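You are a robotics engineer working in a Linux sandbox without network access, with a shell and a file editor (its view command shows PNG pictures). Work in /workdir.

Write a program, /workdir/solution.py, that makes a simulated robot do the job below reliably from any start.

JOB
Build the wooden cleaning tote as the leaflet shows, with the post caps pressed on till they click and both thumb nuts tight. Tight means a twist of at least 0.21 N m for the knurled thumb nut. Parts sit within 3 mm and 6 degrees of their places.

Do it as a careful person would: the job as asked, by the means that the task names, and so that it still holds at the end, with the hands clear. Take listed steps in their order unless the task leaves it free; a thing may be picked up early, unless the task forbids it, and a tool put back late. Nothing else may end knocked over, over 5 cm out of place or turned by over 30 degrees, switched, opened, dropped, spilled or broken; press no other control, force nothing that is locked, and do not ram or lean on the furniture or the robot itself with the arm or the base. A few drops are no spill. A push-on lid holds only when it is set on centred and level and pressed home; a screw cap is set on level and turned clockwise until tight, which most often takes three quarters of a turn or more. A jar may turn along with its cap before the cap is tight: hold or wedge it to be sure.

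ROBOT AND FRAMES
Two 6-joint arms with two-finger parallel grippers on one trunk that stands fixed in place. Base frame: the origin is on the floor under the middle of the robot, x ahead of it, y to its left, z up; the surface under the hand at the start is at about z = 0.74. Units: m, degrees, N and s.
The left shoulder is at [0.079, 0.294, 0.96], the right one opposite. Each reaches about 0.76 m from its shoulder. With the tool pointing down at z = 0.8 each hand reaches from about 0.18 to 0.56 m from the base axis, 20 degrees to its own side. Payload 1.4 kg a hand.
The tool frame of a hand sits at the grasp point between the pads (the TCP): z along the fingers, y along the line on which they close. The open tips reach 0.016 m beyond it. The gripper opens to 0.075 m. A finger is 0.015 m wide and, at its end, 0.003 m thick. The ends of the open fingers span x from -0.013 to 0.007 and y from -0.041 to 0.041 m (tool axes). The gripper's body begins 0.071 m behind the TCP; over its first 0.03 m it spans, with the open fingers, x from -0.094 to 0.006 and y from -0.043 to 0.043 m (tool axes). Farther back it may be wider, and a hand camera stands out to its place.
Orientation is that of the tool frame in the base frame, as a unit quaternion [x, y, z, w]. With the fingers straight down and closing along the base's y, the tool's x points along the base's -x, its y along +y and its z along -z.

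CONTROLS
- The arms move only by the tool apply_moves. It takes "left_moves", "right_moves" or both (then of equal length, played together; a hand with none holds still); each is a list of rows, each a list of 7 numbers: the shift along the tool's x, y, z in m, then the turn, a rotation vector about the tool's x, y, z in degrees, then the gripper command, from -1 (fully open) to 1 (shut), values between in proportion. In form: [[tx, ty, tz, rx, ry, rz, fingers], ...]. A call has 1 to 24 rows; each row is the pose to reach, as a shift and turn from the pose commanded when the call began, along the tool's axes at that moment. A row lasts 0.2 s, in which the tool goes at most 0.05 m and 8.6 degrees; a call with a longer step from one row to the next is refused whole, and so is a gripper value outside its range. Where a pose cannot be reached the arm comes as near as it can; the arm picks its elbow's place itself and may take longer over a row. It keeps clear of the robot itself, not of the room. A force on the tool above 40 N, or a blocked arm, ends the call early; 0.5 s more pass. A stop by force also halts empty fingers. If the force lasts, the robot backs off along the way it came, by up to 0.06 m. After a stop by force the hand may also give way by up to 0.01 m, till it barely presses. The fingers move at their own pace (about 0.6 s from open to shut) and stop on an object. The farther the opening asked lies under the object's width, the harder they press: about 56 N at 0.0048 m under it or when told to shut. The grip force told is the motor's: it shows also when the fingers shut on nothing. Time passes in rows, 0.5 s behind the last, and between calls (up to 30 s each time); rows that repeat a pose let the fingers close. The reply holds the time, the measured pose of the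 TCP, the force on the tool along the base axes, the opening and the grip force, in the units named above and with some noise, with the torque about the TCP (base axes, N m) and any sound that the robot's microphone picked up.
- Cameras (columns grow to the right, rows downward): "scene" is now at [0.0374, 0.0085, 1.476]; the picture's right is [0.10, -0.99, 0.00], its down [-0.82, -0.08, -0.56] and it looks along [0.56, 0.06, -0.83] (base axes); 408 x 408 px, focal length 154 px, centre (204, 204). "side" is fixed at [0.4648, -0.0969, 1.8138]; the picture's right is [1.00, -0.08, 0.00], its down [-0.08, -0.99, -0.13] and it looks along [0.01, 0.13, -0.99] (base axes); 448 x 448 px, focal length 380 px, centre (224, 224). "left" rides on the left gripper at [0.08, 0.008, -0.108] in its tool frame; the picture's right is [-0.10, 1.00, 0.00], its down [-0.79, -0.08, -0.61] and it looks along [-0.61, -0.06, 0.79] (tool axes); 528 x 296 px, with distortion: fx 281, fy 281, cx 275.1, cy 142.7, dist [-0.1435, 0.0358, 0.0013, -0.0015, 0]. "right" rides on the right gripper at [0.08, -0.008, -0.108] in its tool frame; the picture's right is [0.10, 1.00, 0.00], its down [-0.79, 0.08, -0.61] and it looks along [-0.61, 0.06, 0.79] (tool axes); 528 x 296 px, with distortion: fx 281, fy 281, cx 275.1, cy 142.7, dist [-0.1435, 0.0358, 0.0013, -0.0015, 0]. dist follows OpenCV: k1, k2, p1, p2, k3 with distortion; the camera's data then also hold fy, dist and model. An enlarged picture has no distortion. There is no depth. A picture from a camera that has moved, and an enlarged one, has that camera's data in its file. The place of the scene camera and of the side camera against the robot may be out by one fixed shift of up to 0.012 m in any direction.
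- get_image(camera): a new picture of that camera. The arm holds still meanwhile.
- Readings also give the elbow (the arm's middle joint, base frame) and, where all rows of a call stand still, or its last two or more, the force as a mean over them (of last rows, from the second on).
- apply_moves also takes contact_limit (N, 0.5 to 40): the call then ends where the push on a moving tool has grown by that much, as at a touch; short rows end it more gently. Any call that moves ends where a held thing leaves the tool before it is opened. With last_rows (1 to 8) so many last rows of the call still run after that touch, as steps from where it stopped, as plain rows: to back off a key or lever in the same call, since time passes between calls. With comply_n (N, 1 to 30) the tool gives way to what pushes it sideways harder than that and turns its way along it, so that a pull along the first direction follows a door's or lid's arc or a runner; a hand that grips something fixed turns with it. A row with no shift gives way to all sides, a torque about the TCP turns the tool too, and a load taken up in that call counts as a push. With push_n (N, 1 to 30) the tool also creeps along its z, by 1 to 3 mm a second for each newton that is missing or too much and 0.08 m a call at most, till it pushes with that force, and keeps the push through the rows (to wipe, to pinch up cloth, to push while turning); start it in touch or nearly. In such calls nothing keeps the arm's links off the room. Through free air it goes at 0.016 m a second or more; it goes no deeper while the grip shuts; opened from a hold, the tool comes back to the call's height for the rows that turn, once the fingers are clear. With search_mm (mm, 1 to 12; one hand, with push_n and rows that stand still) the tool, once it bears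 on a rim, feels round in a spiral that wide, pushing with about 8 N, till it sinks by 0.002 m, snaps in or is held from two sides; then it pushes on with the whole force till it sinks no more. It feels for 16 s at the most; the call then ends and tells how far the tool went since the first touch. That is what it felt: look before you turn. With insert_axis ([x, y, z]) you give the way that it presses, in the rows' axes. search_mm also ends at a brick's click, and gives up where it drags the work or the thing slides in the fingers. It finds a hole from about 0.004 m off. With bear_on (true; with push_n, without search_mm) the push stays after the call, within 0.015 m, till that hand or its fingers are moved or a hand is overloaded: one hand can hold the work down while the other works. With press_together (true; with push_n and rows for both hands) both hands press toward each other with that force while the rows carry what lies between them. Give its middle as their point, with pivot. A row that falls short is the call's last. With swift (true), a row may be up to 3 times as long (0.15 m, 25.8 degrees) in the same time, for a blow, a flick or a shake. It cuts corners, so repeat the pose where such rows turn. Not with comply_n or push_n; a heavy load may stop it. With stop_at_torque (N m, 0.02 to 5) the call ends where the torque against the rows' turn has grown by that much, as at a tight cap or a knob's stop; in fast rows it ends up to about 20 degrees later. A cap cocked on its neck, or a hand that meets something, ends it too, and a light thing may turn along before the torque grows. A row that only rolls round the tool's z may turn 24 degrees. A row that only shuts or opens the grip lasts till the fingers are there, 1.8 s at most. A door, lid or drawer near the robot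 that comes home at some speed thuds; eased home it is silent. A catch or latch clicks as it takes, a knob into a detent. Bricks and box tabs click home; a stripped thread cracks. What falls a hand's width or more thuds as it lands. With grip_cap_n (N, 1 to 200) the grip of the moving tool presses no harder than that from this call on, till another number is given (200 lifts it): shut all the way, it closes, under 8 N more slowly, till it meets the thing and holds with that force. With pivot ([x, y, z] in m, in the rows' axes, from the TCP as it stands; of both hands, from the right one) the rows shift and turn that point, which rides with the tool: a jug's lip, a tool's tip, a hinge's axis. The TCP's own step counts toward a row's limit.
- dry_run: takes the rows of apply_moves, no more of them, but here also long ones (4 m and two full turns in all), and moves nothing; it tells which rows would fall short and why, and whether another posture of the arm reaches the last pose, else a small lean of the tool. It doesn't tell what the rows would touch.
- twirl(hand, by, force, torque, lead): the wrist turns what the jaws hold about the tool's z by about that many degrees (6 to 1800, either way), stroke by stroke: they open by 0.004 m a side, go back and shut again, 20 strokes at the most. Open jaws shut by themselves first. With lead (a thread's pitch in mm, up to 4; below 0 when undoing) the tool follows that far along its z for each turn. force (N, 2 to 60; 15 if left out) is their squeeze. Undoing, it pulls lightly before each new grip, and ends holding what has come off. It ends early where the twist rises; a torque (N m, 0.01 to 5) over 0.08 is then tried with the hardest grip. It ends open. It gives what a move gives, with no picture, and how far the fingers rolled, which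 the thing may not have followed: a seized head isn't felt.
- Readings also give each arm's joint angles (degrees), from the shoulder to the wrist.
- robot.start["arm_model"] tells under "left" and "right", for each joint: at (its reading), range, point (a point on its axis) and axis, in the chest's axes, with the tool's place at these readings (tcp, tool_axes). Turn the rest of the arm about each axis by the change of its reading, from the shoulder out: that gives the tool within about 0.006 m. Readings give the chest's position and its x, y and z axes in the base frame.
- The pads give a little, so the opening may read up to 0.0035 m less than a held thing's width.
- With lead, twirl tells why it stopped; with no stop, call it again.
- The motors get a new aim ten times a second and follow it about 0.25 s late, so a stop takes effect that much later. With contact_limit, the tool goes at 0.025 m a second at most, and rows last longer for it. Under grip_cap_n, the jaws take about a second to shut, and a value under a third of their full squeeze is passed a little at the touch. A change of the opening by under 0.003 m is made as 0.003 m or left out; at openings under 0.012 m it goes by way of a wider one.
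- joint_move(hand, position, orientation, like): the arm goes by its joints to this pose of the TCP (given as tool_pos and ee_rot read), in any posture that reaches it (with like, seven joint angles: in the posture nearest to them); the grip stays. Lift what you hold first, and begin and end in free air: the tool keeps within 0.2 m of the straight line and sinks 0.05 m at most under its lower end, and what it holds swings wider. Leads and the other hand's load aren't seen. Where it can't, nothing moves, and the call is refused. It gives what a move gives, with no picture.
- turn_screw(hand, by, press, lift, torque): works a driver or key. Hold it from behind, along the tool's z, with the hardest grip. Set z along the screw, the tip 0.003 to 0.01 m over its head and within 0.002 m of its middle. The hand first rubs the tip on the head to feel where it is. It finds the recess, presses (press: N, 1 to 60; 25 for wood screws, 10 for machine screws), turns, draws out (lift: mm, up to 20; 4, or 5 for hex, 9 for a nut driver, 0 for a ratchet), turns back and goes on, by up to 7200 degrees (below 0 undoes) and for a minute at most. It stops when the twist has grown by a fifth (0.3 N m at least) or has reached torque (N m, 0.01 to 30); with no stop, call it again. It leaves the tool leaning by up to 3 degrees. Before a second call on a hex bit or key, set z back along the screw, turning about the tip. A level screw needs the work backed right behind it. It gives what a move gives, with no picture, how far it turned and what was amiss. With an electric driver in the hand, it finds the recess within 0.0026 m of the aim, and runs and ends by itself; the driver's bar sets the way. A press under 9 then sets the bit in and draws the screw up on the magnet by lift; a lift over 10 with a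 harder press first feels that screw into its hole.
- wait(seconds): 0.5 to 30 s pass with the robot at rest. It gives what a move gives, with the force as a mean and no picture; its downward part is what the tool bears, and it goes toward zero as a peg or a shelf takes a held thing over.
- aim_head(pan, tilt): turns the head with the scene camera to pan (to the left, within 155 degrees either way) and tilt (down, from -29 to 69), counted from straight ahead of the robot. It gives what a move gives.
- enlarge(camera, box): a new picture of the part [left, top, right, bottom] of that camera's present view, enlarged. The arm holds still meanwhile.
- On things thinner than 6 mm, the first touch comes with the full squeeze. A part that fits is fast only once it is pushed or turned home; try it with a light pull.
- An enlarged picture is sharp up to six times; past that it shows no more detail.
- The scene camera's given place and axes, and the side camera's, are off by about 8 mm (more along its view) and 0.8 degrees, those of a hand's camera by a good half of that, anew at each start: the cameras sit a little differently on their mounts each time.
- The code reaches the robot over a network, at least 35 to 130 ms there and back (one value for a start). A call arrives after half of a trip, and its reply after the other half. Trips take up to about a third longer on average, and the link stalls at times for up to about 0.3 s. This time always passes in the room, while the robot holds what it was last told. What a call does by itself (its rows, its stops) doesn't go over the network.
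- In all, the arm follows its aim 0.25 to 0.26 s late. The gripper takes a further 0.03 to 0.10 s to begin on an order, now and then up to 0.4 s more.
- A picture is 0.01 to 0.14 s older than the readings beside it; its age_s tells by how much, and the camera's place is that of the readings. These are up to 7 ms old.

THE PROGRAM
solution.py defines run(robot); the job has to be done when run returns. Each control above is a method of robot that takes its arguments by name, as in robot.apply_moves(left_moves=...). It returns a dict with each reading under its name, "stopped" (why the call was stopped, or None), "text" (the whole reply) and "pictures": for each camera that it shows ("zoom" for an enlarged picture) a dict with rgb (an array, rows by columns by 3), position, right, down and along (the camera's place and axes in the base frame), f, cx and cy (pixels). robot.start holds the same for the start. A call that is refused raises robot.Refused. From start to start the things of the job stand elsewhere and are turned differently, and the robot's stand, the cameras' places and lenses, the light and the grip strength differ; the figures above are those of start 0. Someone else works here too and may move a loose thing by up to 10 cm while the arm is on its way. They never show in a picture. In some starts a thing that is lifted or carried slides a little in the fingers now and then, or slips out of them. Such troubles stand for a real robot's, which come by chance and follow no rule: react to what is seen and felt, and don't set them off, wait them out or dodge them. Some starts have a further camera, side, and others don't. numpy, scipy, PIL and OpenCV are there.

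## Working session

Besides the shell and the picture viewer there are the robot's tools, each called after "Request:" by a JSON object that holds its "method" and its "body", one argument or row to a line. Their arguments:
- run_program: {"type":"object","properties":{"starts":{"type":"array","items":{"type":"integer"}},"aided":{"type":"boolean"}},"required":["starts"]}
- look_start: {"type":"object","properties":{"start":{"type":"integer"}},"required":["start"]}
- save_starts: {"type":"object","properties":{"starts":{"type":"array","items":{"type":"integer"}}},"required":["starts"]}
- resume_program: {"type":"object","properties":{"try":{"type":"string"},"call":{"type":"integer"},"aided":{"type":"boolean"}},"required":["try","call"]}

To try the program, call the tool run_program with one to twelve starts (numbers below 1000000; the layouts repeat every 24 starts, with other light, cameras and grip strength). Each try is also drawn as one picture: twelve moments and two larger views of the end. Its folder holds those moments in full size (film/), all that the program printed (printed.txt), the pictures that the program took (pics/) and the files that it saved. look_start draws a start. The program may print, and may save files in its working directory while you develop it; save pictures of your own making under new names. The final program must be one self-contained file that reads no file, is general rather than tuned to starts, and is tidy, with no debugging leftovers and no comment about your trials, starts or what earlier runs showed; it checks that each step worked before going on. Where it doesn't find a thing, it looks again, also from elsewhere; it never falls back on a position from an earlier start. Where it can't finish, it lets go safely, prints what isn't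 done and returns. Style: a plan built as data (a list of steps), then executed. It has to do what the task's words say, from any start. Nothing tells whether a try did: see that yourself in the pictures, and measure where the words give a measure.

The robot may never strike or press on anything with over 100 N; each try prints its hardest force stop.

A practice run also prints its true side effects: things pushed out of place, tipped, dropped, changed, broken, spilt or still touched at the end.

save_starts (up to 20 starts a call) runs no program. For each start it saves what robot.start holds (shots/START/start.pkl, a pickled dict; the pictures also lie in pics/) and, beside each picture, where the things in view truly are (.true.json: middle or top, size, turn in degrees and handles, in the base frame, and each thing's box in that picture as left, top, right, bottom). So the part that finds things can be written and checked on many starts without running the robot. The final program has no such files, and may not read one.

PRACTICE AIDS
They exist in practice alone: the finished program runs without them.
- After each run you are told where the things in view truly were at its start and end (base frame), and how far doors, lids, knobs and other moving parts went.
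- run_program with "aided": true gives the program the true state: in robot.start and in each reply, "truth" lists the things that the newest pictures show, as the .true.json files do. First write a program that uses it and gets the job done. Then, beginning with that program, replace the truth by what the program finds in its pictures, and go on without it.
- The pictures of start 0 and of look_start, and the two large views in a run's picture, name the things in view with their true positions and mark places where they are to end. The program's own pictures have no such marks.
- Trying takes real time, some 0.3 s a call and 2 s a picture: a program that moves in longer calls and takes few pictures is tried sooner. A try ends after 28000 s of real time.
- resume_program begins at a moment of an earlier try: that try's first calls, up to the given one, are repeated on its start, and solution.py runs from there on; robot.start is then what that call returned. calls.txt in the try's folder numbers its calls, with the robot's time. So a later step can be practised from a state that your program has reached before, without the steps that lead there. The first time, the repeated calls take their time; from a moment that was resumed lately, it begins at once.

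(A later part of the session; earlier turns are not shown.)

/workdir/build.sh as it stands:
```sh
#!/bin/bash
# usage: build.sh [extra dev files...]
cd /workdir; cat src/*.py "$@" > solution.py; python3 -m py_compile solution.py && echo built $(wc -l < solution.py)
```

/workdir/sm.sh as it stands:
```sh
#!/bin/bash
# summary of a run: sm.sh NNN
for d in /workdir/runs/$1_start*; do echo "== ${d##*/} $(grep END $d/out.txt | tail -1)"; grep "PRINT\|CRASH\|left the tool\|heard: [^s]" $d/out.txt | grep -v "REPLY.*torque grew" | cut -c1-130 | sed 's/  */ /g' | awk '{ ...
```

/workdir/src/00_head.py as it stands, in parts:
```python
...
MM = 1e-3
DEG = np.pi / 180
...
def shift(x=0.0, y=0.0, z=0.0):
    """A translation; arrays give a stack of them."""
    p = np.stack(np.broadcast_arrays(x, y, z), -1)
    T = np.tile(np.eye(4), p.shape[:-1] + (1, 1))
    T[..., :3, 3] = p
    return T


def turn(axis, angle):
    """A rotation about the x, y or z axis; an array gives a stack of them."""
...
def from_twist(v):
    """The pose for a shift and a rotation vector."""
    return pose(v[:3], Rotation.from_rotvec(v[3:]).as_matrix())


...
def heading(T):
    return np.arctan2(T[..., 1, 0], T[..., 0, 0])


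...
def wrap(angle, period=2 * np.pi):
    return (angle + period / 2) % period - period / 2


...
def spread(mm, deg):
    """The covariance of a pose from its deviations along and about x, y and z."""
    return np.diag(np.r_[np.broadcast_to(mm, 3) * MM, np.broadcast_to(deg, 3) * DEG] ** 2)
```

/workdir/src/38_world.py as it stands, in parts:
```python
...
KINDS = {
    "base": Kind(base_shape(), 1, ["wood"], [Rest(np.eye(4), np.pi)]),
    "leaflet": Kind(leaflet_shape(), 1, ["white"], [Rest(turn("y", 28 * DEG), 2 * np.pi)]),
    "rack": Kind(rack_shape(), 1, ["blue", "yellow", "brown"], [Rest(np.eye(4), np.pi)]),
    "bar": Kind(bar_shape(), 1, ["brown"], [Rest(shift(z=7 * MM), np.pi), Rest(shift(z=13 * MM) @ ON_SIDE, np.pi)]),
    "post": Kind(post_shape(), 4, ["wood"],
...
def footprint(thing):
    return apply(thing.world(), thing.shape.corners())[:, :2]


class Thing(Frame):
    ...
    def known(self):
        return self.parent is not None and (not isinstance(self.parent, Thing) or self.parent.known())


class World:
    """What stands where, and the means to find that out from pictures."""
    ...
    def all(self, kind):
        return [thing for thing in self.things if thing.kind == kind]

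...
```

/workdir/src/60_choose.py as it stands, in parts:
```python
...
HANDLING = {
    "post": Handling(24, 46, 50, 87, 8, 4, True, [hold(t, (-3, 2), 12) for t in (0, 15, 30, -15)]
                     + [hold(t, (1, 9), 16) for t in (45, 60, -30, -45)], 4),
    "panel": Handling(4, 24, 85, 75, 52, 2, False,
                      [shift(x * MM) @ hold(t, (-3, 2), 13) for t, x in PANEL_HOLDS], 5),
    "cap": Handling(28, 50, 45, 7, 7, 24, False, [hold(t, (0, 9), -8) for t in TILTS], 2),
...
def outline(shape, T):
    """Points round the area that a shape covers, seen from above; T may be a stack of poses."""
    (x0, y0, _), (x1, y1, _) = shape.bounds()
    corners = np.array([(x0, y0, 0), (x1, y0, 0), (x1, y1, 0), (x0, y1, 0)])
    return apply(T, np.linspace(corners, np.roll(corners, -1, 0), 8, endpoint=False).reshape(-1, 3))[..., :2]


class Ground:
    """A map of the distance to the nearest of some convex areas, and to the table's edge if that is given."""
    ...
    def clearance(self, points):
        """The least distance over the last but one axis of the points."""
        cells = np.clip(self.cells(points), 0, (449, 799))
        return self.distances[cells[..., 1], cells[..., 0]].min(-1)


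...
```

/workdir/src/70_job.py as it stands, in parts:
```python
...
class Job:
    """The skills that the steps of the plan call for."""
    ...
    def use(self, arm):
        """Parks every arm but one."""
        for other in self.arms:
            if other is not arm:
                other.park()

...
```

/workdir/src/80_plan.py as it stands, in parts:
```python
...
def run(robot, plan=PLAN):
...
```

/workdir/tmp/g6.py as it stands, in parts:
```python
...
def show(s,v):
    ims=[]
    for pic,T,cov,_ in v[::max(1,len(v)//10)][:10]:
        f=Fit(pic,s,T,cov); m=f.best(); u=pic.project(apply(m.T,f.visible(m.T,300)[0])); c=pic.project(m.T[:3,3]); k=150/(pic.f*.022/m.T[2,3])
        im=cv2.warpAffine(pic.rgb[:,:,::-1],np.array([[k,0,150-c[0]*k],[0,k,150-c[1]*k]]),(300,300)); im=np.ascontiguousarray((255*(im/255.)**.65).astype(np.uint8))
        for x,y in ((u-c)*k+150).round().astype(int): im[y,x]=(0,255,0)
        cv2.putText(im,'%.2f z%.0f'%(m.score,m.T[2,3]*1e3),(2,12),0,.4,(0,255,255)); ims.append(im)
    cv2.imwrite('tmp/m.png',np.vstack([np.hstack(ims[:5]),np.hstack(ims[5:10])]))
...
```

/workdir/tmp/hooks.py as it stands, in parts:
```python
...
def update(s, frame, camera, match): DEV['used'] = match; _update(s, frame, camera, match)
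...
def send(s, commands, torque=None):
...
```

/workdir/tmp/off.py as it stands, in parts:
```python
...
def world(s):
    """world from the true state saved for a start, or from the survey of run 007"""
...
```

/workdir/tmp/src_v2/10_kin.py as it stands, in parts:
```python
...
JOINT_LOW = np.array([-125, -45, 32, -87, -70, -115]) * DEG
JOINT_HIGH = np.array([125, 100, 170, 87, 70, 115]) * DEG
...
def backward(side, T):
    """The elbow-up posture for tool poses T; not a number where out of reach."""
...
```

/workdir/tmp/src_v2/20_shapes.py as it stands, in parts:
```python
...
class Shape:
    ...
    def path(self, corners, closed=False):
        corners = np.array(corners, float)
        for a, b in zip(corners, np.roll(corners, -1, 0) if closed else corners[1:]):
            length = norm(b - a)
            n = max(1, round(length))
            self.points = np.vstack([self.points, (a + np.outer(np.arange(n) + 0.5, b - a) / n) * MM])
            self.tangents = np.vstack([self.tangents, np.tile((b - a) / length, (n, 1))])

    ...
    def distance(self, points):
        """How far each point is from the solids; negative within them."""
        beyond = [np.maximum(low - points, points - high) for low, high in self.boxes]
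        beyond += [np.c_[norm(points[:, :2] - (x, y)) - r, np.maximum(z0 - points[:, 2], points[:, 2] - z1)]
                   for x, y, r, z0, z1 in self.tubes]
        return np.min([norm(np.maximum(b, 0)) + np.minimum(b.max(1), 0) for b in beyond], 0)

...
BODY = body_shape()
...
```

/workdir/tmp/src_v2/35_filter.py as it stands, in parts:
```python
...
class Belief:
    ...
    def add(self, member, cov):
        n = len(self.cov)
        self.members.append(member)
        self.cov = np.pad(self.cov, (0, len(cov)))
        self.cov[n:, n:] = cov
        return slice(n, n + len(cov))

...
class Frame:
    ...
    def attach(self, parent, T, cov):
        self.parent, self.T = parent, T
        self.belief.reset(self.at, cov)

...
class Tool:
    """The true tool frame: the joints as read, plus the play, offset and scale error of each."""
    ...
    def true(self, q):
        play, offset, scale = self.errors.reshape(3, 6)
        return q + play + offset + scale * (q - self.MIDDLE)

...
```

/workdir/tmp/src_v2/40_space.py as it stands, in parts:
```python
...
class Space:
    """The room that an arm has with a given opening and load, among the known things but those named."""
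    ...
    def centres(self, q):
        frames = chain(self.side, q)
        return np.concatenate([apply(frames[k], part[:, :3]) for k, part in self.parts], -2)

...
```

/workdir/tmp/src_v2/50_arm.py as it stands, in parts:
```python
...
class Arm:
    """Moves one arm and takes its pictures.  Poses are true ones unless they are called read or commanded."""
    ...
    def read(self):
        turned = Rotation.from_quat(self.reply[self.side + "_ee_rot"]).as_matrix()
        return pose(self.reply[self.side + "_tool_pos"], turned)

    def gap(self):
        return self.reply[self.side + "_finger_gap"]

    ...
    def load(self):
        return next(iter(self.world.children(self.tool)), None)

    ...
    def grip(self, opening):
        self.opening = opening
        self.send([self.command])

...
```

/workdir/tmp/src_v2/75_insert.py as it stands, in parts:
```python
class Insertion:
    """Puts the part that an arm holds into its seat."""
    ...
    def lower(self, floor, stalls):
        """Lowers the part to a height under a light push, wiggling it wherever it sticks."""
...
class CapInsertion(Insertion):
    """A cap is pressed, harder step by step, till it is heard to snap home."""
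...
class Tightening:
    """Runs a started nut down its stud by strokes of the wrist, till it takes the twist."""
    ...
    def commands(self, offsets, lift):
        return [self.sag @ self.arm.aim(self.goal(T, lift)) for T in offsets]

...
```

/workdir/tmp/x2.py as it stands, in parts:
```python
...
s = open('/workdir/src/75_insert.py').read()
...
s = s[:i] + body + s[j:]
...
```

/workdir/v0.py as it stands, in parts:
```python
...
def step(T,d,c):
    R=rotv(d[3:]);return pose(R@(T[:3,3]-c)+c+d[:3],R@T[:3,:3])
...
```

```bash
cd /workdir && cat > tmp/reh.py <<'EOF'
"""offline rehearsal of the planner: perfect kinematic robot, no vision. usage: reh.py [-v] layout[:seed] ..."""
exec(open('/workdir/tmp/off.py').read())
import traceback, builtins
V = '-v' in sys.argv
S = dict(t=0.0, ev=[], job=None)
def ev(*a):
    S['ev'].append(' '.join(map(str, a)))
    if V: builtins.print('[%4.0f]' % S['t'], *a, flush=True)
def print(*a): ev('!!', *a)
class Mock:
    class Refused(Exception): pass
    def __init__(s):
        s.start = pickle.load(open('/workdir/shots/0/start.pkl', 'rb'))
        s.rep = {k: v for k, v in s.start.items() if k != 'pictures'}; s.rep.update(text='', stopped=None)
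    def apply_moves(s, left_moves=None, right_moves=None, **k):
        side, rows = ('left', left_moves) if left_moves else ('right', right_moves)
        arm = [a for a in S['job'].arms if a.side == side][0]
        rep = s.rep = dict(s.rep); rep['text'] = ''
        T = arm.read()
        for r in rows:
            N = arm.command @ from_twist(np.r_[r[:3], np.array(r[3:6]) * DEG]); q = backward(side, N); S['t'] += .2
            if not np.isfinite(q).all() or (q < JOINT_LOW - 9 * DEG).any() or (q > JOINT_HIGH + 3 * DEG).any():
                rep['text'] = 'out of reach'; ev('   short', side, (N[:3, 3] * 1e3).round(), (q / DEG).round()); break
            T = N
        S['t'] += .6
        sp = Space(S['job'].world, arm.tool, arm.gap()); c = sp.centres(backward(side, T)); d = (BODY.distance(c) - sp.radii).min()
        if d < 0: ev('   body %.0f' % (d * 1e3), side)
        rep[side + '_tool_pos'] = list(T[:3, 3]); rep[side + '_ee_rot'] = list(Rotation.from_matrix(T[:3, :3]).as_quat())
        rep[side + '_finger_gap'] = arm.opening or S.get('width', .024)
        return rep
    def aim_head(s, **k): pass
Arm.look = lambda s, *a: None
Arm.find_fingers = lambda s: None
World.observe = World.track = lambda s, *a, **k: True
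World.find_lost = lambda s, p: None
Job.survey = lambda s: s.use(None)
Job.look_around = lambda s: None
Insertion.holds_fast = lambda s: True
CapInsertion.put_in = lambda s: s.lower(1.5 * MM, 1) or True
_hand = Insertion.hand_over
def turn_once(s):
    s.arm.grip(0); s.arm.send(s.commands(s.stroke, -3 * MM)); s.arm.grip(s.way.opening); ev('   stroke', len(s.stroke)); return True
Tightening.turn_once = turn_once
_seize = Job.seize
def seize(s, arm, thing, *a):
    S['width'] = HANDLING[thing.kind].width if thing.kind in HANDLING else .012
    _seize(s, arm, thing, *a)
Job.seize = seize
def traced(cls, name, show):
    fn = getattr(cls, name)
    def w(s, *a, **k):
        t = time.process_time(); r = fn(s, *a, **k); x = show(s, a, r)
        if x: ev('  ', name, x, '(%.1f)' % (time.process_time() - t))
        return r
    setattr(cls, name, w)
traced(Planner, 'supply', lambda s, a, r: '%s %.1f %s %s %s' % (a[0].kind, r[0].cost, r[0].arm and r[0].arm.side, r[0].thing and (r[0].thing.world()[:2, 3] * 1e3).round(), '' if r[1] is None else 'FERRY %s' % (r[1][:2, 3] * 1e3).round()))
traced(Job, 'put_down', lambda s, a, r: '%s' % (a[1][:2, 3] * 1e3).round())
traced(Planner, 'hindrance', lambda s, a, r: '%s by %s' % (a[0].kind, r[0].kind))
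traced(Planner, 'hemmed_in', lambda s, a, r: [(t.kind, (t.world()[:2, 3] * 1e3).round()) for t in r])
traced(Planner, 'best_haul', lambda s, a, r: '%s %.1f %s %s -> %s turn %.0f blockers %s' % (a[0].kind, r.cost, r.arm.side, (r.path[0][:2, 3] * 1e3).round(), (r.path[-1][:2, 3] * 1e3).round(), wrap(heading(r.path[-1]) - heading(r.path[0])) / DEG, [t.kind for t in r.blockers]))
_init = Job.__init__
def layout(W, n, seed):
    rng = np.random.default_rng(seed); D = pickle.load(open(f'/workdir/tmp/W{n}.pkl', 'rb')); W.table_edges = D[-1]
    G = np.eye(4)
    if seed:
        G = shift(.45 + rng.uniform(-.02, .02), rng.uniform(-.03, .03)) @ turn('z', rng.uniform(-4, 4) * DEG) @ shift(-.45)
    for t, (k, T, c, ok, _) in zip(W.things, D[:-1]):
        t.colour = c
        if k == 'panel': continue
        if ok: t.attach(W.table, G @ T, spread(1, 1))
    for t, c in zip(W.all('panel'), 'white blue white white yellow blue white'.split()):
        if sorted(str(p.colour) for p in W.all('panel')) != sorted('white blue white white yellow blue white'.split()): 
            for t, c in zip(W.all('panel'), 'white blue white white yellow blue white'.split()): t.colour = c
    def free(t, T, m):
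        g = Ground([footprint(o) for o in W.things if o.known() and o is not t and o.kind != 'stand'], W.table_edges)
        return g.clearance(outline(t.shape, T)) > m and T[0, 3] > .18 and T[0, 3] < .66
    for t in W.things:
        if t.parent is None and t.kind in HANDLING:
            while True:
                T = shift(rng.uniform(.2, .6), rng.uniform(-.4, .4)) @ KINDS[t.kind].rests[0].T
                if free(t, T, .03): t.attach(W.table, T, spread(1, 1)); break
        elif seed and t.parent is W.table and t.kind in HANDLING:
            for _ in range(20):
                T = shift(*rng.uniform(-.04, .04, 2)) @ t.T @ turn('z', rng.uniform(-1, 1))
                if free(t, T, .022): t.T = T; break
def init(s, robot):
    _init(s, robot); S['job'] = s; layout(s.world, *S['which']); rng = np.random.default_rng(S['which'][1] + 1000 * S['which'][0])
    for a in s.arms: a.tool.errors[6:12] = rng.normal(size=6) * Tool.OFFSET * .9
Job.__init__ = init
_attempt = attempt
def attempt(job, step, n):
    if V: ev(step.name)
    return _attempt(job, step, min(n, 6))
if __name__ == '__main__':
  for a in sys.argv[1:]:
    if a[0] == '-': continue
    S.update(t=0.0, ev=[], which=(int(a.split(':')[0]), int((a + ':0').split(':')[1]))); t0 = time.process_time()
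    try: run(Mock())
    except Exception: ev('!! CRASH', traceback.format_exc())
    E = S['ev']; costs = [float(e.split()[2]) for e in E if e.split()[0] == 'supply']
    builtins.print(a, 'OK  ' if any('is built' in e for e in E) else 'FAIL', 't %.0f cpu %.0f' % (S['t'], time.process_time() - t0), 'maxcost %.1f' % max(costs or [0]), 'putdowns', sum('put_down' in e for e in E), 'hauls', [e.split()[1][0] for e in E if 'best_haul' in e], 'strokes', [e.split()[1] for e in E if 'stroke ' in e], flush=True)
    last = None
    for e in E:
        if ('!!' in e and 'is built' not in e or 'short' in e or 'body' in e) and not V and e[:9] + e[-12:] != last: builtins.print('     ', e[:140] if 'CRASH' not in e else e, flush=True); last = e[:9] + e[-12:]
EOF
export OMP_NUM_THREADS=1; (timeout 550 python3 tmp/reh.py -v 13 > tmp/o1.txt 2>&1 &); timeout 550 python3 tmp/reh.py 12 15 > tmp/o2.txt 2>&1; cat tmp/o2.txt; grep -v "put in the" tmp/o1.txt | cut -c1-150
```

```text
12 FAIL t 9 cpu 0 maxcost 0.0 putdowns 0 hauls [] strokes []
      !! CRASH Traceback (most recent call last):
  File "/workdir/tmp/reh.py", line 98, in <module>
    try: run(Mock())
         ~~~^^^^^^^^
  File "<string>", line 2438, in run
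  File "/workdir/tmp/reh.py", line 93, in attempt
    return _attempt(job, step, min(n, 6))
  File "<string>", line 2425, in attempt
  File "<string>", line 1729, in survey
AttributeError: 'Mock' object has no attribute 'enlarge'

15 FAIL t 9 cpu 0 maxcost 0.0 putdowns 0 hauls [] strokes []
      !! CRASH Traceback (most recent call last):
  File "/workdir/tmp/reh.py", line 98, in <module>
    try: run(Mock())
         ~~~^^^^^^^^
  File "<string>", line 2438, in run
  File "/workdir/tmp/reh.py", line 93, in attempt
    return _attempt(job, step, min(n, 6))
  File "<string>", line 2425, in attempt
  File "<string>", line 1729, in survey
AttributeError: 'Mock' object has no attribute 'enlarge'

[   0] survey the table
[   9] !! CRASH Traceback (most recent call last):
  File "/workdir/tmp/reh.py", line 98, in <module>
    try: run(Mock())
         ~~~^^^^^^^^
  File "<string>", line 2438, in run
  File "/workdir/tmp/reh.py", line 93, in attempt
    return _attempt(job, step, min(n, 6))
  File "<string>", line 2425, in attempt
  File "<string>", line 1729, in survey
AttributeError: 'Mock' object has no attribute 'enlarge'

13 FAIL t 9 cpu 0 maxcost 0.0 putdowns 0 hauls [] strokes []
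```

```bash
cd /workdir && python3 - <<'EOF'
s=open('tmp/reh.py').read()
s=s.replace("    if V: ev(step.name)\n","    if V: ev(step.name)\n    step = step._replace(skill=getattr(Job, step.skill.__name__, Job.survey))\n")
s=s.replace("Job.survey = lambda s: s.use(None)\nJob.look_around = lambda s: None\n","Job.survey = lambda s: s.use(None)\nJob.look_around = lambda s: None\n")
open('tmp/reh.py','w').write(s)
EOF
export OMP_NUM_THREADS=1; (timeout 550 python3 tmp/reh.py -v 13 > tmp/o1.txt 2>&1 &); timeout 550 python3 tmp/reh.py 12 15 > tmp/o2.txt 2>&1; cat tmp/o2.txt; grep -v "put in the" tmp/o1.txt | cut -c1-150
```

```text
12 OK   t 942 cpu 29 maxcost 1.7 putdowns 5 hauls ['r', 'b', 'r'] strokes ['31', '31']
15 OK   t 912 cpu 38 maxcost 1.7 putdowns 5 hauls ['r', 'b', 'b'] strokes ['31', '23']
[   0] survey the table
[   9] calibrate the arms
[  62] look for hidden parts
[  62] draw the rack within reach
[  62] set the base within reach
[  62]    best_haul base 3.5 left [326. 118.] -> [350. 120.] turn 0 blockers [] (0.0)
[  62]    supply post 0.3 right [ 298. -144.]  (0.1)
[  93]    supply post 0.0 right [ 345. -264.]  (0.1)
[ 123]    supply post 1.2 right [ 210. -223.] FERRY [ 290. -160.] (0.8)
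[ 142]    put_down [ 290. -160.] (0.1)
[ 184]    supply post 1.6 right [ 417. -357.] FERRY [430. -60.] (0.3)
[ 212]    put_down [430. -60.] (0.1)
[ 258] lay out the parts that the tote would hem in
[ 258]    hemmed_in [('nut', array([193.,  47.]))] (13.2)
[ 286]    put_down [490. 215.] (0.8)
[ 286]    best_haul base 2.2 left [326. 118.] -> [350. 120.] turn 0 blockers [] (0.0)
[ 286]    supply panel 1.5 left [418. 426.]  (0.0)
[ 330]    supply panel 0.3 left [384. 428.]  (0.1)
[ 372]    supply panel 0.2 left [350. 429.]  (0.1)
[ 412]    supply panel 1.1 left [282. 433.]  (0.0)
[ 450]    supply panel 1.5 left [486. 423.]  (0.0)
[ 491]    supply panel 0.2 left [316. 431.]  (0.1)
[ 527]    supply panel 0.2 left [452. 424.]  (0.0)
[ 564]    supply cap 0.0 left [357. -74.]  (0.6)
[ 593]    supply cap 0.0 left [298. -87.]  (0.5)
[ 617]    supply cap 0.2 right [ 358. -187.] FERRY [ 310. -110.] (3.5)
[ 643]    put_down [ 310. -110.] (0.2)
[ 677]    supply cap 0.6 left [199. -39.] FERRY [ 310. -110.] (2.7)
[ 701]    put_down [ 310. -110.] (0.6)
[ 724]    supply bar 0.6 left [241. 328.] FERRY [350. 315.] (0.6)
[ 742]    put_down [350. 315.] (0.4)
[ 766] screw on the thumb nut 1
[ 766]    supply nut 0.2 left [489. 215.]  (0.1)
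[ 815]    stroke 31
[ 817] screw on the thumb nut 2
[ 817]    supply nut 1.7 right [ 424. -222.]  (0.1)
[ 879]    stroke 31
[ 880] put the rack back
[ 880] take the hands clear
[ 889] !! The tote is built.
13 OK   t 889 cpu 45 maxcost 1.7 putdowns 6 hauls ['b', 'b'] strokes ['31', '31']
```

```bash
cd /workdir && export OMP_NUM_THREADS=1; (timeout 570 python3 tmp/reh.py 0 1 2 3 4 5 6 7 > tmp/o1.txt 2>&1 &); timeout 570 python3 tmp/reh.py 8 9 10 11 14 16 17 12:1 > tmp/o2.txt 2>&1; sleep 20; cat tmp/o1.txt tmp/o2.txt
```

```text
0 OK   t 939 cpu 31 maxcost 2.4 putdowns 6 hauls ['b'] strokes ['30', '22']
1 OK   t 1028 cpu 38 maxcost 1.8 putdowns 6 hauls ['r', 'b', 'r'] strokes ['24', '31']
2 OK   t 806 cpu 20 maxcost 2.5 putdowns 3 hauls ['b'] strokes ['19', '31']
3 OK   t 820 cpu 26 maxcost 2.6 putdowns 2 hauls ['b'] strokes ['16', '31']
4 OK   t 949 cpu 33 maxcost 4.6 putdowns 7 hauls ['r', 'b', 'r'] strokes ['20', '31']
5 OK   t 876 cpu 28 maxcost 1.5 putdowns 3 hauls ['b'] strokes ['24', '31']
6 OK   t 911 cpu 31 maxcost 1.9 putdowns 4 hauls ['b'] strokes ['21', '31']
7 OK   t 1091 cpu 42 maxcost 2.0 putdowns 9 hauls ['r', 'b', 'r'] strokes ['31', '30']
8 OK   t 924 cpu 30 maxcost 1.5 putdowns 5 hauls ['b'] strokes ['31', '23']
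9 FAIL t 225 cpu 16 maxcost inf putdowns 1 hauls ['r', 'b'] strokes []
      !! put in the corner post 4: a post is out of reach
      !! Not done: put in the corner post 4; lay out the parts that the tote would hem in; put in the yellow divider; put in the white side panel 
10 OK   t 995 cpu 35 maxcost 8.1 putdowns 6 hauls ['r', 'b', 'r'] strokes ['31', '19']
11 OK   t 1030 cpu 48 maxcost 5.0 putdowns 9 hauls ['b'] strokes ['30', '17']
14 OK   t 1036 cpu 38 maxcost 1.5 putdowns 7 hauls ['r', 'b', 'r'] strokes ['30', '31']
16 OK   t 977 cpu 32 maxcost 2.7 putdowns 6 hauls ['r', 'b', 'r'] strokes ['24', '30']
17 OK   t 919 cpu 30 maxcost 2.8 putdowns 5 hauls ['r', 'b', 'r'] strokes ['21', '31']
12:1 OK   t 980 cpu 27 maxcost 1.8 putdowns 5 hauls ['r', 'b', 'r'] strokes ['31', '30']
```

```bash
cd /workdir && export OMP_NUM_THREADS=1; (timeout 570 python3 tmp/reh.py -v 10 > tmp/o1.txt 2>&1 &); timeout 570 python3 tmp/reh.py -v 9 > tmp/o2.txt 2>&1; sleep 20; grep -v "] put in the" tmp/o2.txt | cut -c1-150;  grep -v "] put in the" tmp/o1.txt | cut -c1-150 | awk '$3=="supply" && $5>2 || $4=="supply" && $6>2 || /haul|hemm|hind/'; python3 - <<'EOF'
exec(open('/workdir/tmp/off.py').read())
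W,arms,P=world(9)
print([(t.kind,(t.world()[:2,3]*1e3).round()) for t in W.things if t.known() and t.kind!='panel'])
EOF
```

```text
[   0] survey the table
[   9] calibrate the arms
[  54] look for hidden parts
[  54] draw the rack within reach
[  54]    best_haul rack 1.7 left [283. 435.] -> [333. 435.] turn 0 blockers [] (0.0)
[  79] set the base within reach
[  79]    best_haul base 4.3 left [388. 194.] -> [395. 200.] turn 0 blockers [] (3.0)
[  79]    supply post 0.3 left [234. -19.]  (0.1)
[ 115]    supply post 1.1 left [430.  78.]  (0.1)
[ 149]    supply post 0.8 right [ 204. -205.] FERRY [290. -35.] (0.8)
[ 176]    put_down [290. -35.] (0.2)
[ 217]    supply post inf None None  (0.5)
[ 217] !! put in the corner post 4: a post is out of reach
[ 220]    supply post inf None None  (0.5)
[ 220] !! put in the corner post 4: a post is out of reach
[ 220]    supply post inf None None  (0.5)
[ 220] !! put in the corner post 4: a post is out of reach
[ 221]    supply post inf None None  (0.5)
[ 221] !! put in the corner post 4: a post is out of reach
[ 222]    supply post inf None None  (0.5)
[ 222] !! put in the corner post 4: a post is out of reach
[ 223]    supply post inf None None  (0.5)
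[ 223] !! put in the corner post 4: a post is out of reach
[ 223] lift the hands
[ 224] put away the held part
[ 224] set down the held part
[ 224] open the hands
[ 224] take the hands clear
[ 227] !! Not done: put in the corner post 4; lay out the parts that the tote would hem in; put in the yellow divider; put in the white side panel 1; 
9 FAIL t 227 cpu 16 maxcost inf putdowns 1 hauls ['r', 'b'] strokes []
[  49]    best_haul rack 1.6 left [557. 375.] -> [457. 375.] turn 0 blockers [] (0.0)
[  77]    best_haul base 8.3 left [514. 134.] -> [410. 100.] turn -30 blockers ['post'] (3.3)
[ 190]    supply post 4.6 left [674.  95.] FERRY [470. -85.] (0.7)
[ 254]    supply post 8.1 left [650. 203.] FERRY [490. -60.] (0.3)
[ 970]    best_haul rack 0.6 left [457. 375.] -> [557. 375.] turn 0 blockers [] (0.1)
10 OK   t 997 cpu 35 maxcost 8.1 putdowns 6 hauls ['r', 'b', 'r'] strokes ['31', '19']
[('base', array([388., 194.])), ('leaflet', array([ 494., -133.])), ('rack', array([283., 435.])), ('bar', array([237., 322.])), ('post', array([ 204., -205.])), ('post', array([234., -19.])), ('post', array([430.,  78.])), ('post', array([176.,  63.])), ('nut', array([271.,  43.])), ('nut', array([ 443., -260.])), ('cap', array([352.,  24.])), ('cap', array([436., -53.])), ('cap', array([356., -89.])), ('cap', array([ 358., -195.])), ('stand', array([0., 0.]))]
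```

```bash
cd /workdir && ./sm.sh 022 | sed -n '/start9/,$p' | head -12; python3 - <<'EOF'
import json,glob
rows=[]
for s in range(12):
    seen={}
    for f in glob.glob(f'/workdir/shots/{s}/pics/*.true.json'):
        d=json.load(open(f))
        for t in (d if isinstance(d,list) else d.get('things',d)):
            seen[t['name']]=t
    near=sorted((round(t['centre'][0]*1e3),round(t['centre'][1]*1e3),n) for n,t in seen.items() if t['centre'][0]<.225 or t['centre'][0]>.6)
    print(s,near)
EOF
grep -n "carry\|ferry" runs/022_start9/out.txt | head -12 | cut -c1-140
```

```text
== 022_start9 [ 384  577] END real 699 cpu 97
[ 371 560] PRINT put in the white side panel 4: no panel can be brought to its place
[ 384 577] PRINT Not done: put in the white side panel 4; put in the blue end panel 1; put in the blue end panel 2; put in the po
0 []
1 []
2 [(626, -34, 'handle bar')]
3 []
4 []
5 []
6 []
7 []
8 []
9 []
10 [(645, 199, 'grooved post')]
11 [(218, -80, 'handle bar')]
109:[  76  137]  carry 0.3 left (0.1)
163:[ 119  200]  carry 0.9 left (0.1)
208:[ 152  243]  carry 1.9 left (0.1)
250:[ 181  283]  carry 4.5 right (0.0)
251:[ 181  283]  ferry post 0.6 right [290. -60.] (0.5)
269:[ 200  314]  carry 0.0 left (0.0)
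315:[ 234  363]  carry 1.3 left (0.0)
368:[ 273  426]  carry 0.3 left (0.1)
416:[ 307  472]  carry 1.8 left (0.0)
464:[ 341  520]  carry 1.3 left (0.0)
509:[ 371  560]  carry inf None (0.0)
512:[ 372  563]  carry inf None (0.1)
```

```bash
cd /workdir && python3 - <<'EOF'
import json,glob
for s in range(12):
    seen=set()
    for f in glob.glob(f'/workdir/shots/{s}/pics/*.true.json'):
        d=json.load(open(f))
        for t in (d if isinstance(d,list) else d.get('things',d)):
            seen.add((round(t['centre'][0]*1e3),round(t['centre'][1]*1e3),t['name'][-4:]))
    print(s,sorted(x for x in seen if x[0]<225 or x[0]>600))
EOF
sed -n 205,225p runs/022_start9/out.txt | cut -c1-150
```

```text
0 []
1 [(627, 396, 'anel')]
2 [(626, -34, ' bar')]
3 []
4 [(616, 302, 'anel'), (649, 308, 'anel'), (658, 41, 'post')]
5 []
6 [(187, -88, ' cap')]
7 [(616, -306, ' cap'), (627, 382, 'anel'), (660, 390, 'anel')]
8 []
9 [(184, 56, 'post'), (188, 426, 'anel'), (212, -213, 'post'), (222, 426, 'anel')]
10 [(611, 339, 'anel'), (641, 324, 'anel'), (645, 199, 'post'), (670, 92, 'post')]
11 [(196, -378, 'post'), (201, -342, 'post'), (217, -162, ' cap'), (218, -80, ' bar')]
[ 152  243]   see#71 post True s0.85 e544 su1 tier0/1 None d [-0.4 -0.2 -0.1 -0.2  0.3 -0.6] err [  0.5 -13.   -1.2] tilt 0
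[ 152  243]  check_seat post [ 0.2 -0.4 -0.1] err [  0.5 -13.   -1.2] tilt 0 (0.5)
[ 152  243] STEP put in the corner post 3 real 353 cpu 66
[ 152  243]  carry 1.9 left (0.1)
[ 152  243]   route room 16 mid 40 4 via [-19  13  83  56  22 -71 -37  23  92  63   6 -73]
[ 153  249]  swing l p[182.  51. 855.] q[-48.  20. 114.  55.  11. -53.] (0.4)
[ 154  249]   see#72 post True s0.82 e255 su5 tier0/1 wood d [-1.4 -1.4  0.3 -0.4  0.3  0.3] err [-1.4 -4.2 -0.5] tilt 0
[ 154  249]   see#73 base True s0.89 e228 su2 tier0/1 wood d [ 0.4 -0.2  1.1  0.1 -0.1 -0. ] err [ 2.2 -9.5  1.4] tilt 0
[ 154  249]   see#74 nut True s0.86 e112 su9 tier0/1 yellow d [ 0.  -0.8  1.  -0.2 -0.1 -0.2] 
[ 155  249]   see#75 post True s0.79 e404 su2 tier0/1 wood d [-0.2  0.  -0.1 -0.1  0.   0. ] err [-1.5 -4.   0. ] tilt 0
[ 156  251]  settle True [0.3 0.7 3. ] (0.0)
[ 158  254]  settle True [ 0.4 -0.8  0. ] (0.0)
[ 159  255]  grip 23.1 (0.0)
[ 160  255]   see#76 post True s0.74 e93 su3 tier0/3 brown d [ 0.9  0.   0.2  1.  -0.   0.7] err [-0.5 -4.1  0.2] tilt 0
[ 162  258]   see#77 post True s0.77 e491 su2 tier0/3 wood d [-0.6  0.3  0.4  0.2  0.4 -0.1] err [-1.4 -4.1  1.3] tilt 1
[ 162  258]   route room 4 mid 40 26 via [-38  -5 114  48   1 -38 -42  11  93  64  -4   3]
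[ 163  264]     .23 [ -0.5  -4.5 111.6] lag [-0.4  2.1  0.2] F [ 0.7 -1.2 -0.4] M [-60.   0.   0.]
[ 163  264]  swing l p[287. 230. 929.] q[-33.   6. 114.  70. -12.  56.] (0.6)
[ 164  264]   see#78 base True s0.80 e1724 su3 tier0/1 wood d [0.  2.4 0.6 0.  0.2 0.2] err [ 2.  -8.3  2. ] tilt 0
[ 165  264]   see#79 post True s0.78 e435 su1 tier0/3 wood d [-0.  -0.  -0.1 -0.1  0.2 -0.1] err [ 3.2 -5.9  0.2] tilt 1
[ 165  264]   see#80 base True s0.79 e1366 su0 tier0/1 wood d [-0.1  0.1 -0.   0.1  0.1 -0. ] err [ 2.1 -8.3  2. ] tilt 0
```

```bash
cd /workdir && ./build.sh tmp/hooks.py
```

```text
built 2565
```

Request:
{"method": "run_program", "body": {
  "starts": [36,37,38,39,41,28],
  "aided": true
}}

```text
start 36: the program ran to its end; ended at 1789 s after 1133 calls; force stops 0; side effects: none; picture: runs/024_start36/film.png
truly, at the start (base frame, m): tote base middle [0.64, 0.066, 0.834], turned -178.0 degrees; grooved post middle [0.421, 0.057, 0.78], turned -137.0 degrees; grooved post middle [0.371, -0.123, 0.78], turned 112.0 degrees; grooved post middle [0.447, -0.238, 0.78], turned 111.0 degrees; grooved post middle [0.288, -0.123, 0.78], turned 74.0 degrees; tote panel middle [0.364, 0.32, 0.783], turned -84.0 degrees; tote panel middle [0.432, 0.327, 0.783], turned -84.0 degrees; tote panel middle [0.466, 0.33, 0.783], turned -84.0 degrees; tote panel middle [0.567, 0.34, 0.783], turned -84.0 degrees; tote panel middle [0.398, 0.324, 0.783], turned -84.0 degrees; tote panel middle [0.533, 0.337, 0.783], turned -84.0 degrees; tote panel middle [0.5, 0.334, 0.783], turned -84.0 degrees; handle bar middle [0.407, 0.154, 0.747], turned 99.0 degrees; post cap middle [0.451, -0.055, 0.751], turned -151.0 degrees; post cap middle [0.533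, -0.203, 0.751], turned -92.0 degrees; post cap middle [0.287, -0.284, 0.751], turned -13.0 degrees
truly, at the end (base frame, m): tote base middle [0.412, 0.159, 0.834], turned 176.0 degrees; grooved post middle [0.525, 0.206, 0.79], turned -94.0 degrees; grooved post middle [0.517, 0.096, 0.79], turned 86.0 degrees; grooved post middle [0.298, 0.113, 0.79], turned -94.0 degrees; grooved post middle [0.306, 0.222, 0.79], turned 86.0 degrees; tote panel middle [0.353, 0.108, 0.792], turned 176.0 degrees; tote panel middle [0.462, 0.1, 0.792], turned -5.0 degrees; tote panel middle [0.47, 0.21, 0.792], turned -4.0 degrees; tote panel middle [0.361, 0.217, 0.792], turned 176.0 degrees; tote panel middle [0.302, 0.167, 0.792], turned 85.0 degrees; tote panel middle [0.521, 0.151, 0.792], turned 85.0 degrees; tote panel middle [0.411, 0.16, 0.792], turned 86.0 degrees; handle bar middle [0.411, 0.159, 0.912], turned -4.0 degrees; post cap middle [0.525, 0.206, 0.841], turned -126.0 degrees; post cap middle [0.298, 0.112, 0.841], turned -21.0 degrees; post cap middle [0.517, 0.096, 0.841], turned -14.0 degrees

start 37: the program ran to its end; ended at 1130 s after 681 calls; force stops 0; side effects: none; picture: runs/024_start37/film.png
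truly, at the start (base frame, m): tote base middle [0.324, 0.115, 0.834], turned -92.0 degrees; grooved post middle [0.295, -0.147, 0.78], turned 55.0 degrees; grooved post middle [0.341, -0.268, 0.78], turned 140.0 degrees; grooved post middle [0.207, -0.225, 0.78], turned -89.0 degrees; grooved post middle [0.414, -0.36, 0.78], turned -147.0 degrees; tote panel middle [0.28, 0.428, 0.783], turned -93.0 degrees; tote panel middle [0.348, 0.425, 0.783], turned -93.0 degrees; tote panel middle [0.382, 0.423, 0.783], turned -93.0 degrees; tote panel middle [0.484, 0.418, 0.783], turned -93.0 degrees; tote panel middle [0.314, 0.427, 0.783], turned -93.0 degrees; tote panel middle [0.45, 0.42, 0.783], turned -93.0 degrees; tote panel middle [0.416, 0.422, 0.783], turned -93.0 degrees; handle bar middle [0.238, 0.324, 0.747], turned 94.0 degrees; post cap middle [0.195, -0.042, 0.751], turned 46.0 degrees; post cap middle [0.353, -0.077, 0.751], turned -117.0 degrees; post cap middle [0.295, -0.09, 0.751], turned -148.0 degrees
truly, at the end (base frame, m): tote base middle [0.324, 0.115, 0.834], turned -92.0 degrees; grooved post middle [0.376, 0.003, 0.79], turned 89.0 degrees; grooved post middle [0.266, 0.007, 0.79], turned 176.0 degrees; grooved post middle [0.383, 0.223, 0.79], turned -93.0 degrees; grooved post middle [0.273, 0.227, 0.79], turned -92.0 degrees; tote panel middle [0.381, 0.168, 0.792], turned -92.0 degrees; tote panel middle [0.268, 0.062, 0.792], turned 88.0 degrees; tote panel middle [0.377, 0.058, 0.792], turned 88.0 degrees; tote panel middle [0.271, 0.171, 0.792], turned 88.0 degrees; tote panel middle [0.321, 0.004, 0.792], turned 178.0 degrees; tote panel middle [0.328, 0.225, 0.792], turned 178.0 degrees; tote panel middle [0.324, 0.115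, 0.792], turned 178.0 degrees; handle bar middle [0.238, 0.324, 0.747], turned 94.0 degrees; post cap middle [0.195, -0.042, 0.751], turned 46.0 degrees; post cap middle [0.376, 0.003, 0.841], turned -102.0 degrees; post cap middle [0.295, -0.09, 0.751], turned -148.0 degrees

start 38: the program ran to its end; ended at 1864 s after 1156 calls; force stops 0; side effects: none; picture: runs/024_start38/film.png
truly, at the start (base frame, m): tote base middle [0.485, 0.099, 0.834], turned -93.0 degrees; grooved post middle [0.418, -0.233, 0.78], turned -162.0 degrees; grooved post middle [0.408, -0.083, 0.78], turned 146.0 degrees; grooved post middle [0.419, -0.144, 0.78], turned -102.0 degrees; grooved post middle [0.493, -0.23, 0.78], turned -80.0 degrees; tote panel middle [0.388, 0.337, 0.783], turned -75.0 degrees; tote panel middle [0.454, 0.355, 0.783], turned -75.0 degrees; tote panel middle [0.487, 0.363, 0.783], turned -75.0 degrees; tote panel middle [0.585, 0.39, 0.783], turned -75.0 degrees; tote panel middle [0.421, 0.346, 0.783], turned -75.0 degrees; tote panel middle [0.552, 0.381, 0.783], turned -75.0 degrees; tote panel middle [0.52, 0.372, 0.783], turned -75.0 degrees; handle bar middle [0.289, 0.025, 0.747], turned 140.0 degrees; post cap middle [0.545, -0.127, 0.751], turned -96.0 degrees; post cap middle [0.486, -0.071, 0.751], turned 68.0 degrees; post cap middle [0.257, -0.093, 0.751], turned 4.0 degrees
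truly, at the end (base frame, m): tote base middle [0.344, 0.106, 0.834], turned -93.0 degrees; grooved post middle [0.283, -0.002, 0.79], turned 177.0 degrees; grooved post middle [0.294, 0.218, 0.79], turned 86.0 degrees; grooved post middle [0.404, 0.213, 0.79], turned 86.0 degrees; grooved post middle [0.393, -0.007, 0.79], turned -1.0 degrees; tote panel middle [0.286, 0.054, 0.792], turned -93.0 degrees; tote panel middle [0.402, 0.157, 0.792], turned 87.0 degrees; tote panel middle [0.292, 0.163, 0.792], turned 87.0 degrees; tote panel middle [0.396, 0.049, 0.792], turned 87.0 degrees; tote panel middle [0.349, 0.216, 0.792], turned -2.0 degrees; tote panel middle [0.337, -0.004, 0.792], turned -3.0 degrees; tote panel middle [0.344, 0.106, 0.792], turned 177.0 degrees; handle bar middle [0.344, 0.105, 0.912], turned 87.0 degrees; post cap middle [0.393, -0.007, 0.841], turned -9.0 degrees; post cap middle [0.404, 0.213, 0.841], turned -126.0 degrees; post cap middle [0.294, 0.218, 0.841], turned 180.0 degrees

start 39: the program ran to its end; ended at 1780 s after 1136 calls; force stops 0; side effects: none; picture: runs/024_start39/film.png
truly, at the start (base frame, m): tote base middle [0.479, 0.062, 0.834], turned -157.0 degrees; grooved post middle [0.464, -0.316, 0.78], turned -54.0 degrees; grooved post middle [0.466, -0.092, 0.78], turned -89.0 degrees; grooved post middle [0.298, -0.272, 0.78], turned 93.0 degrees; grooved post middle [0.369, -0.121, 0.78], turned 16.0 degrees; tote panel middle [0.217, 0.309, 0.783], turned -108.0 degrees; tote panel middle [0.281, 0.288, 0.783], turned -108.0 degrees; tote panel middle [0.314, 0.277, 0.783], turned -108.0 degrees; tote panel middle [0.411, 0.246, 0.783], turned -108.0 degrees; tote panel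 middle [0.249, 0.298, 0.783], turned -108.0 degrees; tote panel middle [0.378, 0.256, 0.783], turned -108.0 degrees; tote panel middle [0.346, 0.267, 0.783], turned -108.0 degrees; handle bar middle [0.267, 0.047, 0.747], turned 1.0 degrees; post cap middle [0.411, -0.216, 0.751], turned -99.0 degrees; post cap middle [0.502, -0.38, 0.751], turned -143.0 degrees; post cap middle [0.209, -0.202, 0.751], turned -124.0 degrees
truly, at the end (base frame, m): tote base middle [0.346, 0.017, 0.834], turned -102.0 degrees; grooved post middle [0.378, -0.102, 0.79], turned -101.0 degrees; grooved post middle [0.27, -0.08, 0.79], turned -102.0 degrees; grooved post middle [0.422, 0.113, 0.79], turned 79.0 degrees; grooved post middle [0.314, 0.135, 0.79], turned -12.0 degrees; tote panel middle [0.388, -0.048, 0.792], turned 79.0 degrees; tote panel middle [0.41, 0.059, 0.792], turned -102.0 degrees; tote panel middle [0.303, 0.082, 0.792], turned -101.0 degrees; tote panel middle [0.281, -0.026, 0.792], turned 79.0 degrees; tote panel middle [0.324, -0.091, 0.792], turned 168.0 degrees; tote panel middle [0.368, 0.124, 0.792], turned 168.0 degrees; tote panel middle [0.346, 0.016, 0.792], turned 169.0 degrees; handle bar middle [0.345, 0.017, 0.912], turned 78.0 degrees; post cap middle [0.422, 0.113, 0.841], turned -18.0 degrees; post cap middle [0.27, -0.08, 0.841], turned -97.0 degrees; post cap middle [0.378, -0.102, 0.841], turned -16.0 degrees

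start 41: the program ran to its end; ended at 923 s after 491 calls; force stops 0; side effects: none; picture: runs/024_start41/film.png
truly, at the start (base frame, m): tote base middle [0.472, 0.1, 0.834], turned 87.0 degrees; grooved post middle [0.631, 0.08, 0.78], turned -101.0 degrees; grooved post middle [0.439, -0.283, 0.78], turned -54.0 degrees; grooved post middle [0.478, -0.11, 0.78], turned -6.0 degrees; grooved post middle [0.354, -0.408, 0.78], turned 105.0 degrees; tote panel middle [0.37, 0.3, 0.783], turned -73.0 degrees; tote panel middle [0.435, 0.32, 0.783], turned -73.0 degrees; tote panel middle [0.468, 0.33, 0.783], turned -73.0 degrees; tote panel middle [0.565, 0.36, 0.783], turned -73.0 degrees; tote panel middle [0.403, 0.31, 0.783], turned -73.0 degrees; tote panel middle [0.533, 0.35, 0.783], turned -73.0 degrees; tote panel middle [0.5, 0.34, 0.783], turned -73.0 degrees; handle bar middle [0.312, 0.071, 0.747], turned 42.0 degrees; post cap middle [0.353, -0.314, 0.751], turned 160.0 degrees; post cap middle [0.449, -0.182, 0.751], turned -17.0 degrees; post cap middle [0.378, -0.139, 0.751], turned 120.0 degrees
truly, at the end (base frame, m): tote base middle [0.472, 0.1, 0.834], turned 87.0 degrees; grooved post middle [0.631, 0.08, 0.78], turned -101.0 degrees; grooved post middle [0.439, -0.283, 0.78], turned -54.0 degrees; grooved post middle [0.478, -0.11, 0.78], turned -6.0 degrees; grooved post middle [0.354, -0.408, 0.78], turned 105.0 degrees; tote panel middle [0.37, 0.3, 0.783], turned -73.0 degrees; tote panel middle [0.435, 0.32, 0.783], turned -73.0 degrees; tote panel middle [0.468, 0.33, 0.783], turned -73.0 degrees; tote panel middle [0.565, 0.36, 0.783], turned -73.0 degrees; tote panel middle [0.403, 0.31, 0.783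], turned -73.0 degrees; tote panel middle [0.533, 0.35, 0.783], turned -73.0 degrees; tote panel middle [0.5, 0.34, 0.783], turned -73.0 degrees; handle bar middle [0.312, 0.071, 0.747], turned 42.0 degrees; post cap middle [0.353, -0.314, 0.751], turned 160.0 degrees; post cap middle [0.449, -0.182, 0.751], turned -17.0 degrees; post cap middle [0.378, -0.139, 0.751], turned 120.0 degrees

start 28: the program ran to its end; ended at 1788 s after 1152 calls; force stops 0; side effects: none; picture: runs/024_start28/film.png
truly, at the start (base frame, m): tote base middle [0.54, -0.035, 0.834], turned -88.0 degrees; grooved post middle [0.658, 0.041, 0.78], turned -107.0 degrees; grooved post middle [0.458, -0.302, 0.78], turned 176.0 degrees; grooved post middle [0.39, -0.103, 0.78], turned -78.0 degrees; grooved post middle [0.488, -0.385, 0.78], turned -35.0 degrees; tote panel middle [0.449, 0.268, 0.783], turned -79.0 degrees; tote panel middle [0.516, 0.282, 0.783], turned -79.0 degrees; tote panel middle [0.55, 0.288, 0.783], turned -79.0 degrees; tote panel middle [0.65, 0.308, 0.783], turned -79.0 degrees; tote panel middle [0.483, 0.275, 0.783], turned -79.0 degrees; tote panel middle [0.616, 0.302, 0.783], turned -79.0 degrees; tote panel middle [0.583, 0.295, 0.783], turned -79.0 degrees; handle bar middle [0.396, -0.229, 0.747], turned 91.0 degrees; post cap middle [0.579, -0.433, 0.751], turned -68.0 degrees; post cap middle [0.341, -0.11, 0.751], turned 133.0 degrees; post cap middle [0.341, -0.324, 0.751], turned -89.0 degrees
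truly, at the end (base frame, m): tote base middle [0.344, 0.022, 0.834], turned -87.0 degrees; grooved post middle [0.284, 0.129, 0.79], turned 3.0 degrees; grooved post middle [0.404, -0.085, 0.79], turned -177.0 degrees; grooved post middle [0.295, -0.091, 0.79], turned -177.0 degrees; grooved post middle [0.393, 0.134, 0.79], turned 4.0 degrees; tote panel middle [0.396, 0.08, 0.792], turned -87.0 degrees; tote panel middle [0.292, -0.035, 0.792], turned -87.0 degrees; tote panel middle [0.401, -0.03, 0.792], turned -87.0 degrees; tote panel middle [0.286, 0.074, 0.792], turned 93.0 degrees; tote panel middle [0.349, -0.088, 0.792], turned 3.0 degrees; tote panel middle [0.339, 0.132, 0.792], turned 3.0 degrees; tote panel middle [0.344, 0.022, 0.792], turned 3.0 degrees; handle bar middle [0.344, 0.022, 0.912], turned 93.0 degrees; post cap middle [0.283, 0.129, 0.841], turned -6.0 degrees; post cap middle [0.393, 0.135, 0.841], turned 148.0 degrees; post cap middle [0.294, -0.091, 0.841], turned -27.0 degrees
```

```bash
cd /workdir; ./sm.sh 024 22
```

```text
== 024_start28 [1152 1788] END real 2426 cpu 194
[1002 1515] PRINT screw on the thumb nut 2: the nut does not go in
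[1152 1788] PRINT The tote is built.
== 024_start36 [1133 1789] END real 2336 cpu 212
[ 154 245] PRINT set the base within reach: the base sticks
[ 635 936] PRINT put in the post cap 2: something has been moved
[1133 1789] PRINT The tote is built.
== 024_start37 [ 681 1130] END real 1392 cpu 220
[ 241 396] PRINT lay out the parts that the tote would hem in: the nut cannot be made out
[ 632 1033] PRINT put in the post cap 3: the cap cannot be made out
[ 681 1130] PRINT Not done: put in the post cap 3; put in the post cap 4; put in the handle bar; screw on the thumb nut 1; screw o
== 024_start38 [1156 1864] END real 2462 cpu 217
[ 102 193] PRINT set the base within reach: something has been moved
[1156 1864] PRINT The tote is built.
== 024_start39 [1136 1780] END real 2398 cpu 226
[ 383 590] PRINT lay out the parts that the tote would hem in: the base has to be gripped anew
[1136 1780] PRINT The tote is built.
== 024_start41 [ 491  923] END real 791 cpu 129
[ 72 158] PRINT draw the rack within reach: the rack is not to be seen
[ 491 923] PRINT Not done: draw the rack within reach; set the base within reach; put in the corner post 1; put in the corner pos
```

```bash
cd /workdir && grep -v "see#\|route\|^.*see " runs/024_start41/out.txt | sed -n 1,75p | cut -c1-110 | sed 's/  */ /g' | grep -v swing; grep -n "rack" runs/024_start41/out.txt | head -12 | cut -c1-150
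```

```text
[ 0 0] /workdir/runs/024_start41
[ 0 0] STEP survey the table real 0 cpu 1
[ 11 11] find base True [469.5 99.8 738.8] (8.5)
[ 11 11] find leaflet True [ 602.1 -238.6 739.2] (4.5)
[ 11 11] find rack False (4.5)
[ 11 11] find bar True [311.8 75.1 745.8] (4.2)
[ 11 11] find post True [ 349.3 -404.2 778.7] (2.7)
[ 11 11] find post True [ 434.3 -280.1 778.7] (1.8)
[ 11 11] find post True [628.6 82.4 778.6] (1.8)
[ 11 11] find post True [ 474.4 -107.7 778.6] (1.5)
[ 11 11] find nut True [ 319.5 -124.1 746.1] (0.4)
[ 11 11] find nut True [ 491.1 -290. 746.1] (0.3)
[ 11 11] find cap True [ 348.5 -311.1 749.6] (0.6)
[ 11 11] find cap True [ 374.4 -135.8 749.5] (0.6)
[ 11 11] find cap True [ 444.3 -179.6 749.5] (0.5)
[ 11 11] find cap True [ 490.6 -388.5 749.5] (0.4)
[ 11 11] STEP calibrate the arms real 108 cpu 34
[ 13 48] grip 9.0 (0.0)
[ 15 50] grip 37.0 (0.0)
[ 17 51] grip 74.9 (0.0)
[ 32 85] grip 8.0 (0.0)
[ 34 86] grip 37.0 (0.0)
[ 36 87] grip 75.0 (0.0)
[ 46 98] STEP look for hidden parts real 165 cpu 39
[ 48 101] find rack False (0.8)
[ 50 105] find rack False (0.1)
[ 52 110] find rack False (2.0)
[ 54 115] find rack False (1.9)
[ 56 121] find rack False (0.1)
[ 58 125] find rack False (0.0)
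[ 61 134] find rack False (0.1)
[ 63 138] find rack False (0.1)
[ 65 141] find rack False (0.1)
[ 68 148] find rack False (0.1)
[ 70 153] find rack False (0.0)
[ 72 158] find rack False (0.0)
[ 72 158] STEP draw the rack within reach real 207 cpu 46
[ 72 158] PRINT draw the rack within reach: the rack is not to be seen
[ 82 164] find rack False (0.3)
[ 82 164] survey missing ['rack'] (2.6)
[ 85 175] find rack False (0.0)
[ 88 181] find rack False (0.1)
[ 90 185] find rack False (0.1)
[ 93 192] find rack False (0.0)
11:[  11   11]  find rack False  (4.5)
76:[  48  101]  find rack False  (0.8)
79:[  50  105]  find rack False  (0.1)
82:[  52  110]  find rack False  (2.0)
85:[  54  115]  find rack False  (1.9)
88:[  56  121]  find rack False  (0.1)
91:[  58  125]  find rack False  (0.0)
96:[  61  134]  find rack False  (0.1)
99:[  63  138]  find rack False  (0.1)
102:[  65  141]  find rack False  (0.1)
105:[  68  148]  find rack False  (0.1)
108:[  70  153]  find rack False  (0.0)
```

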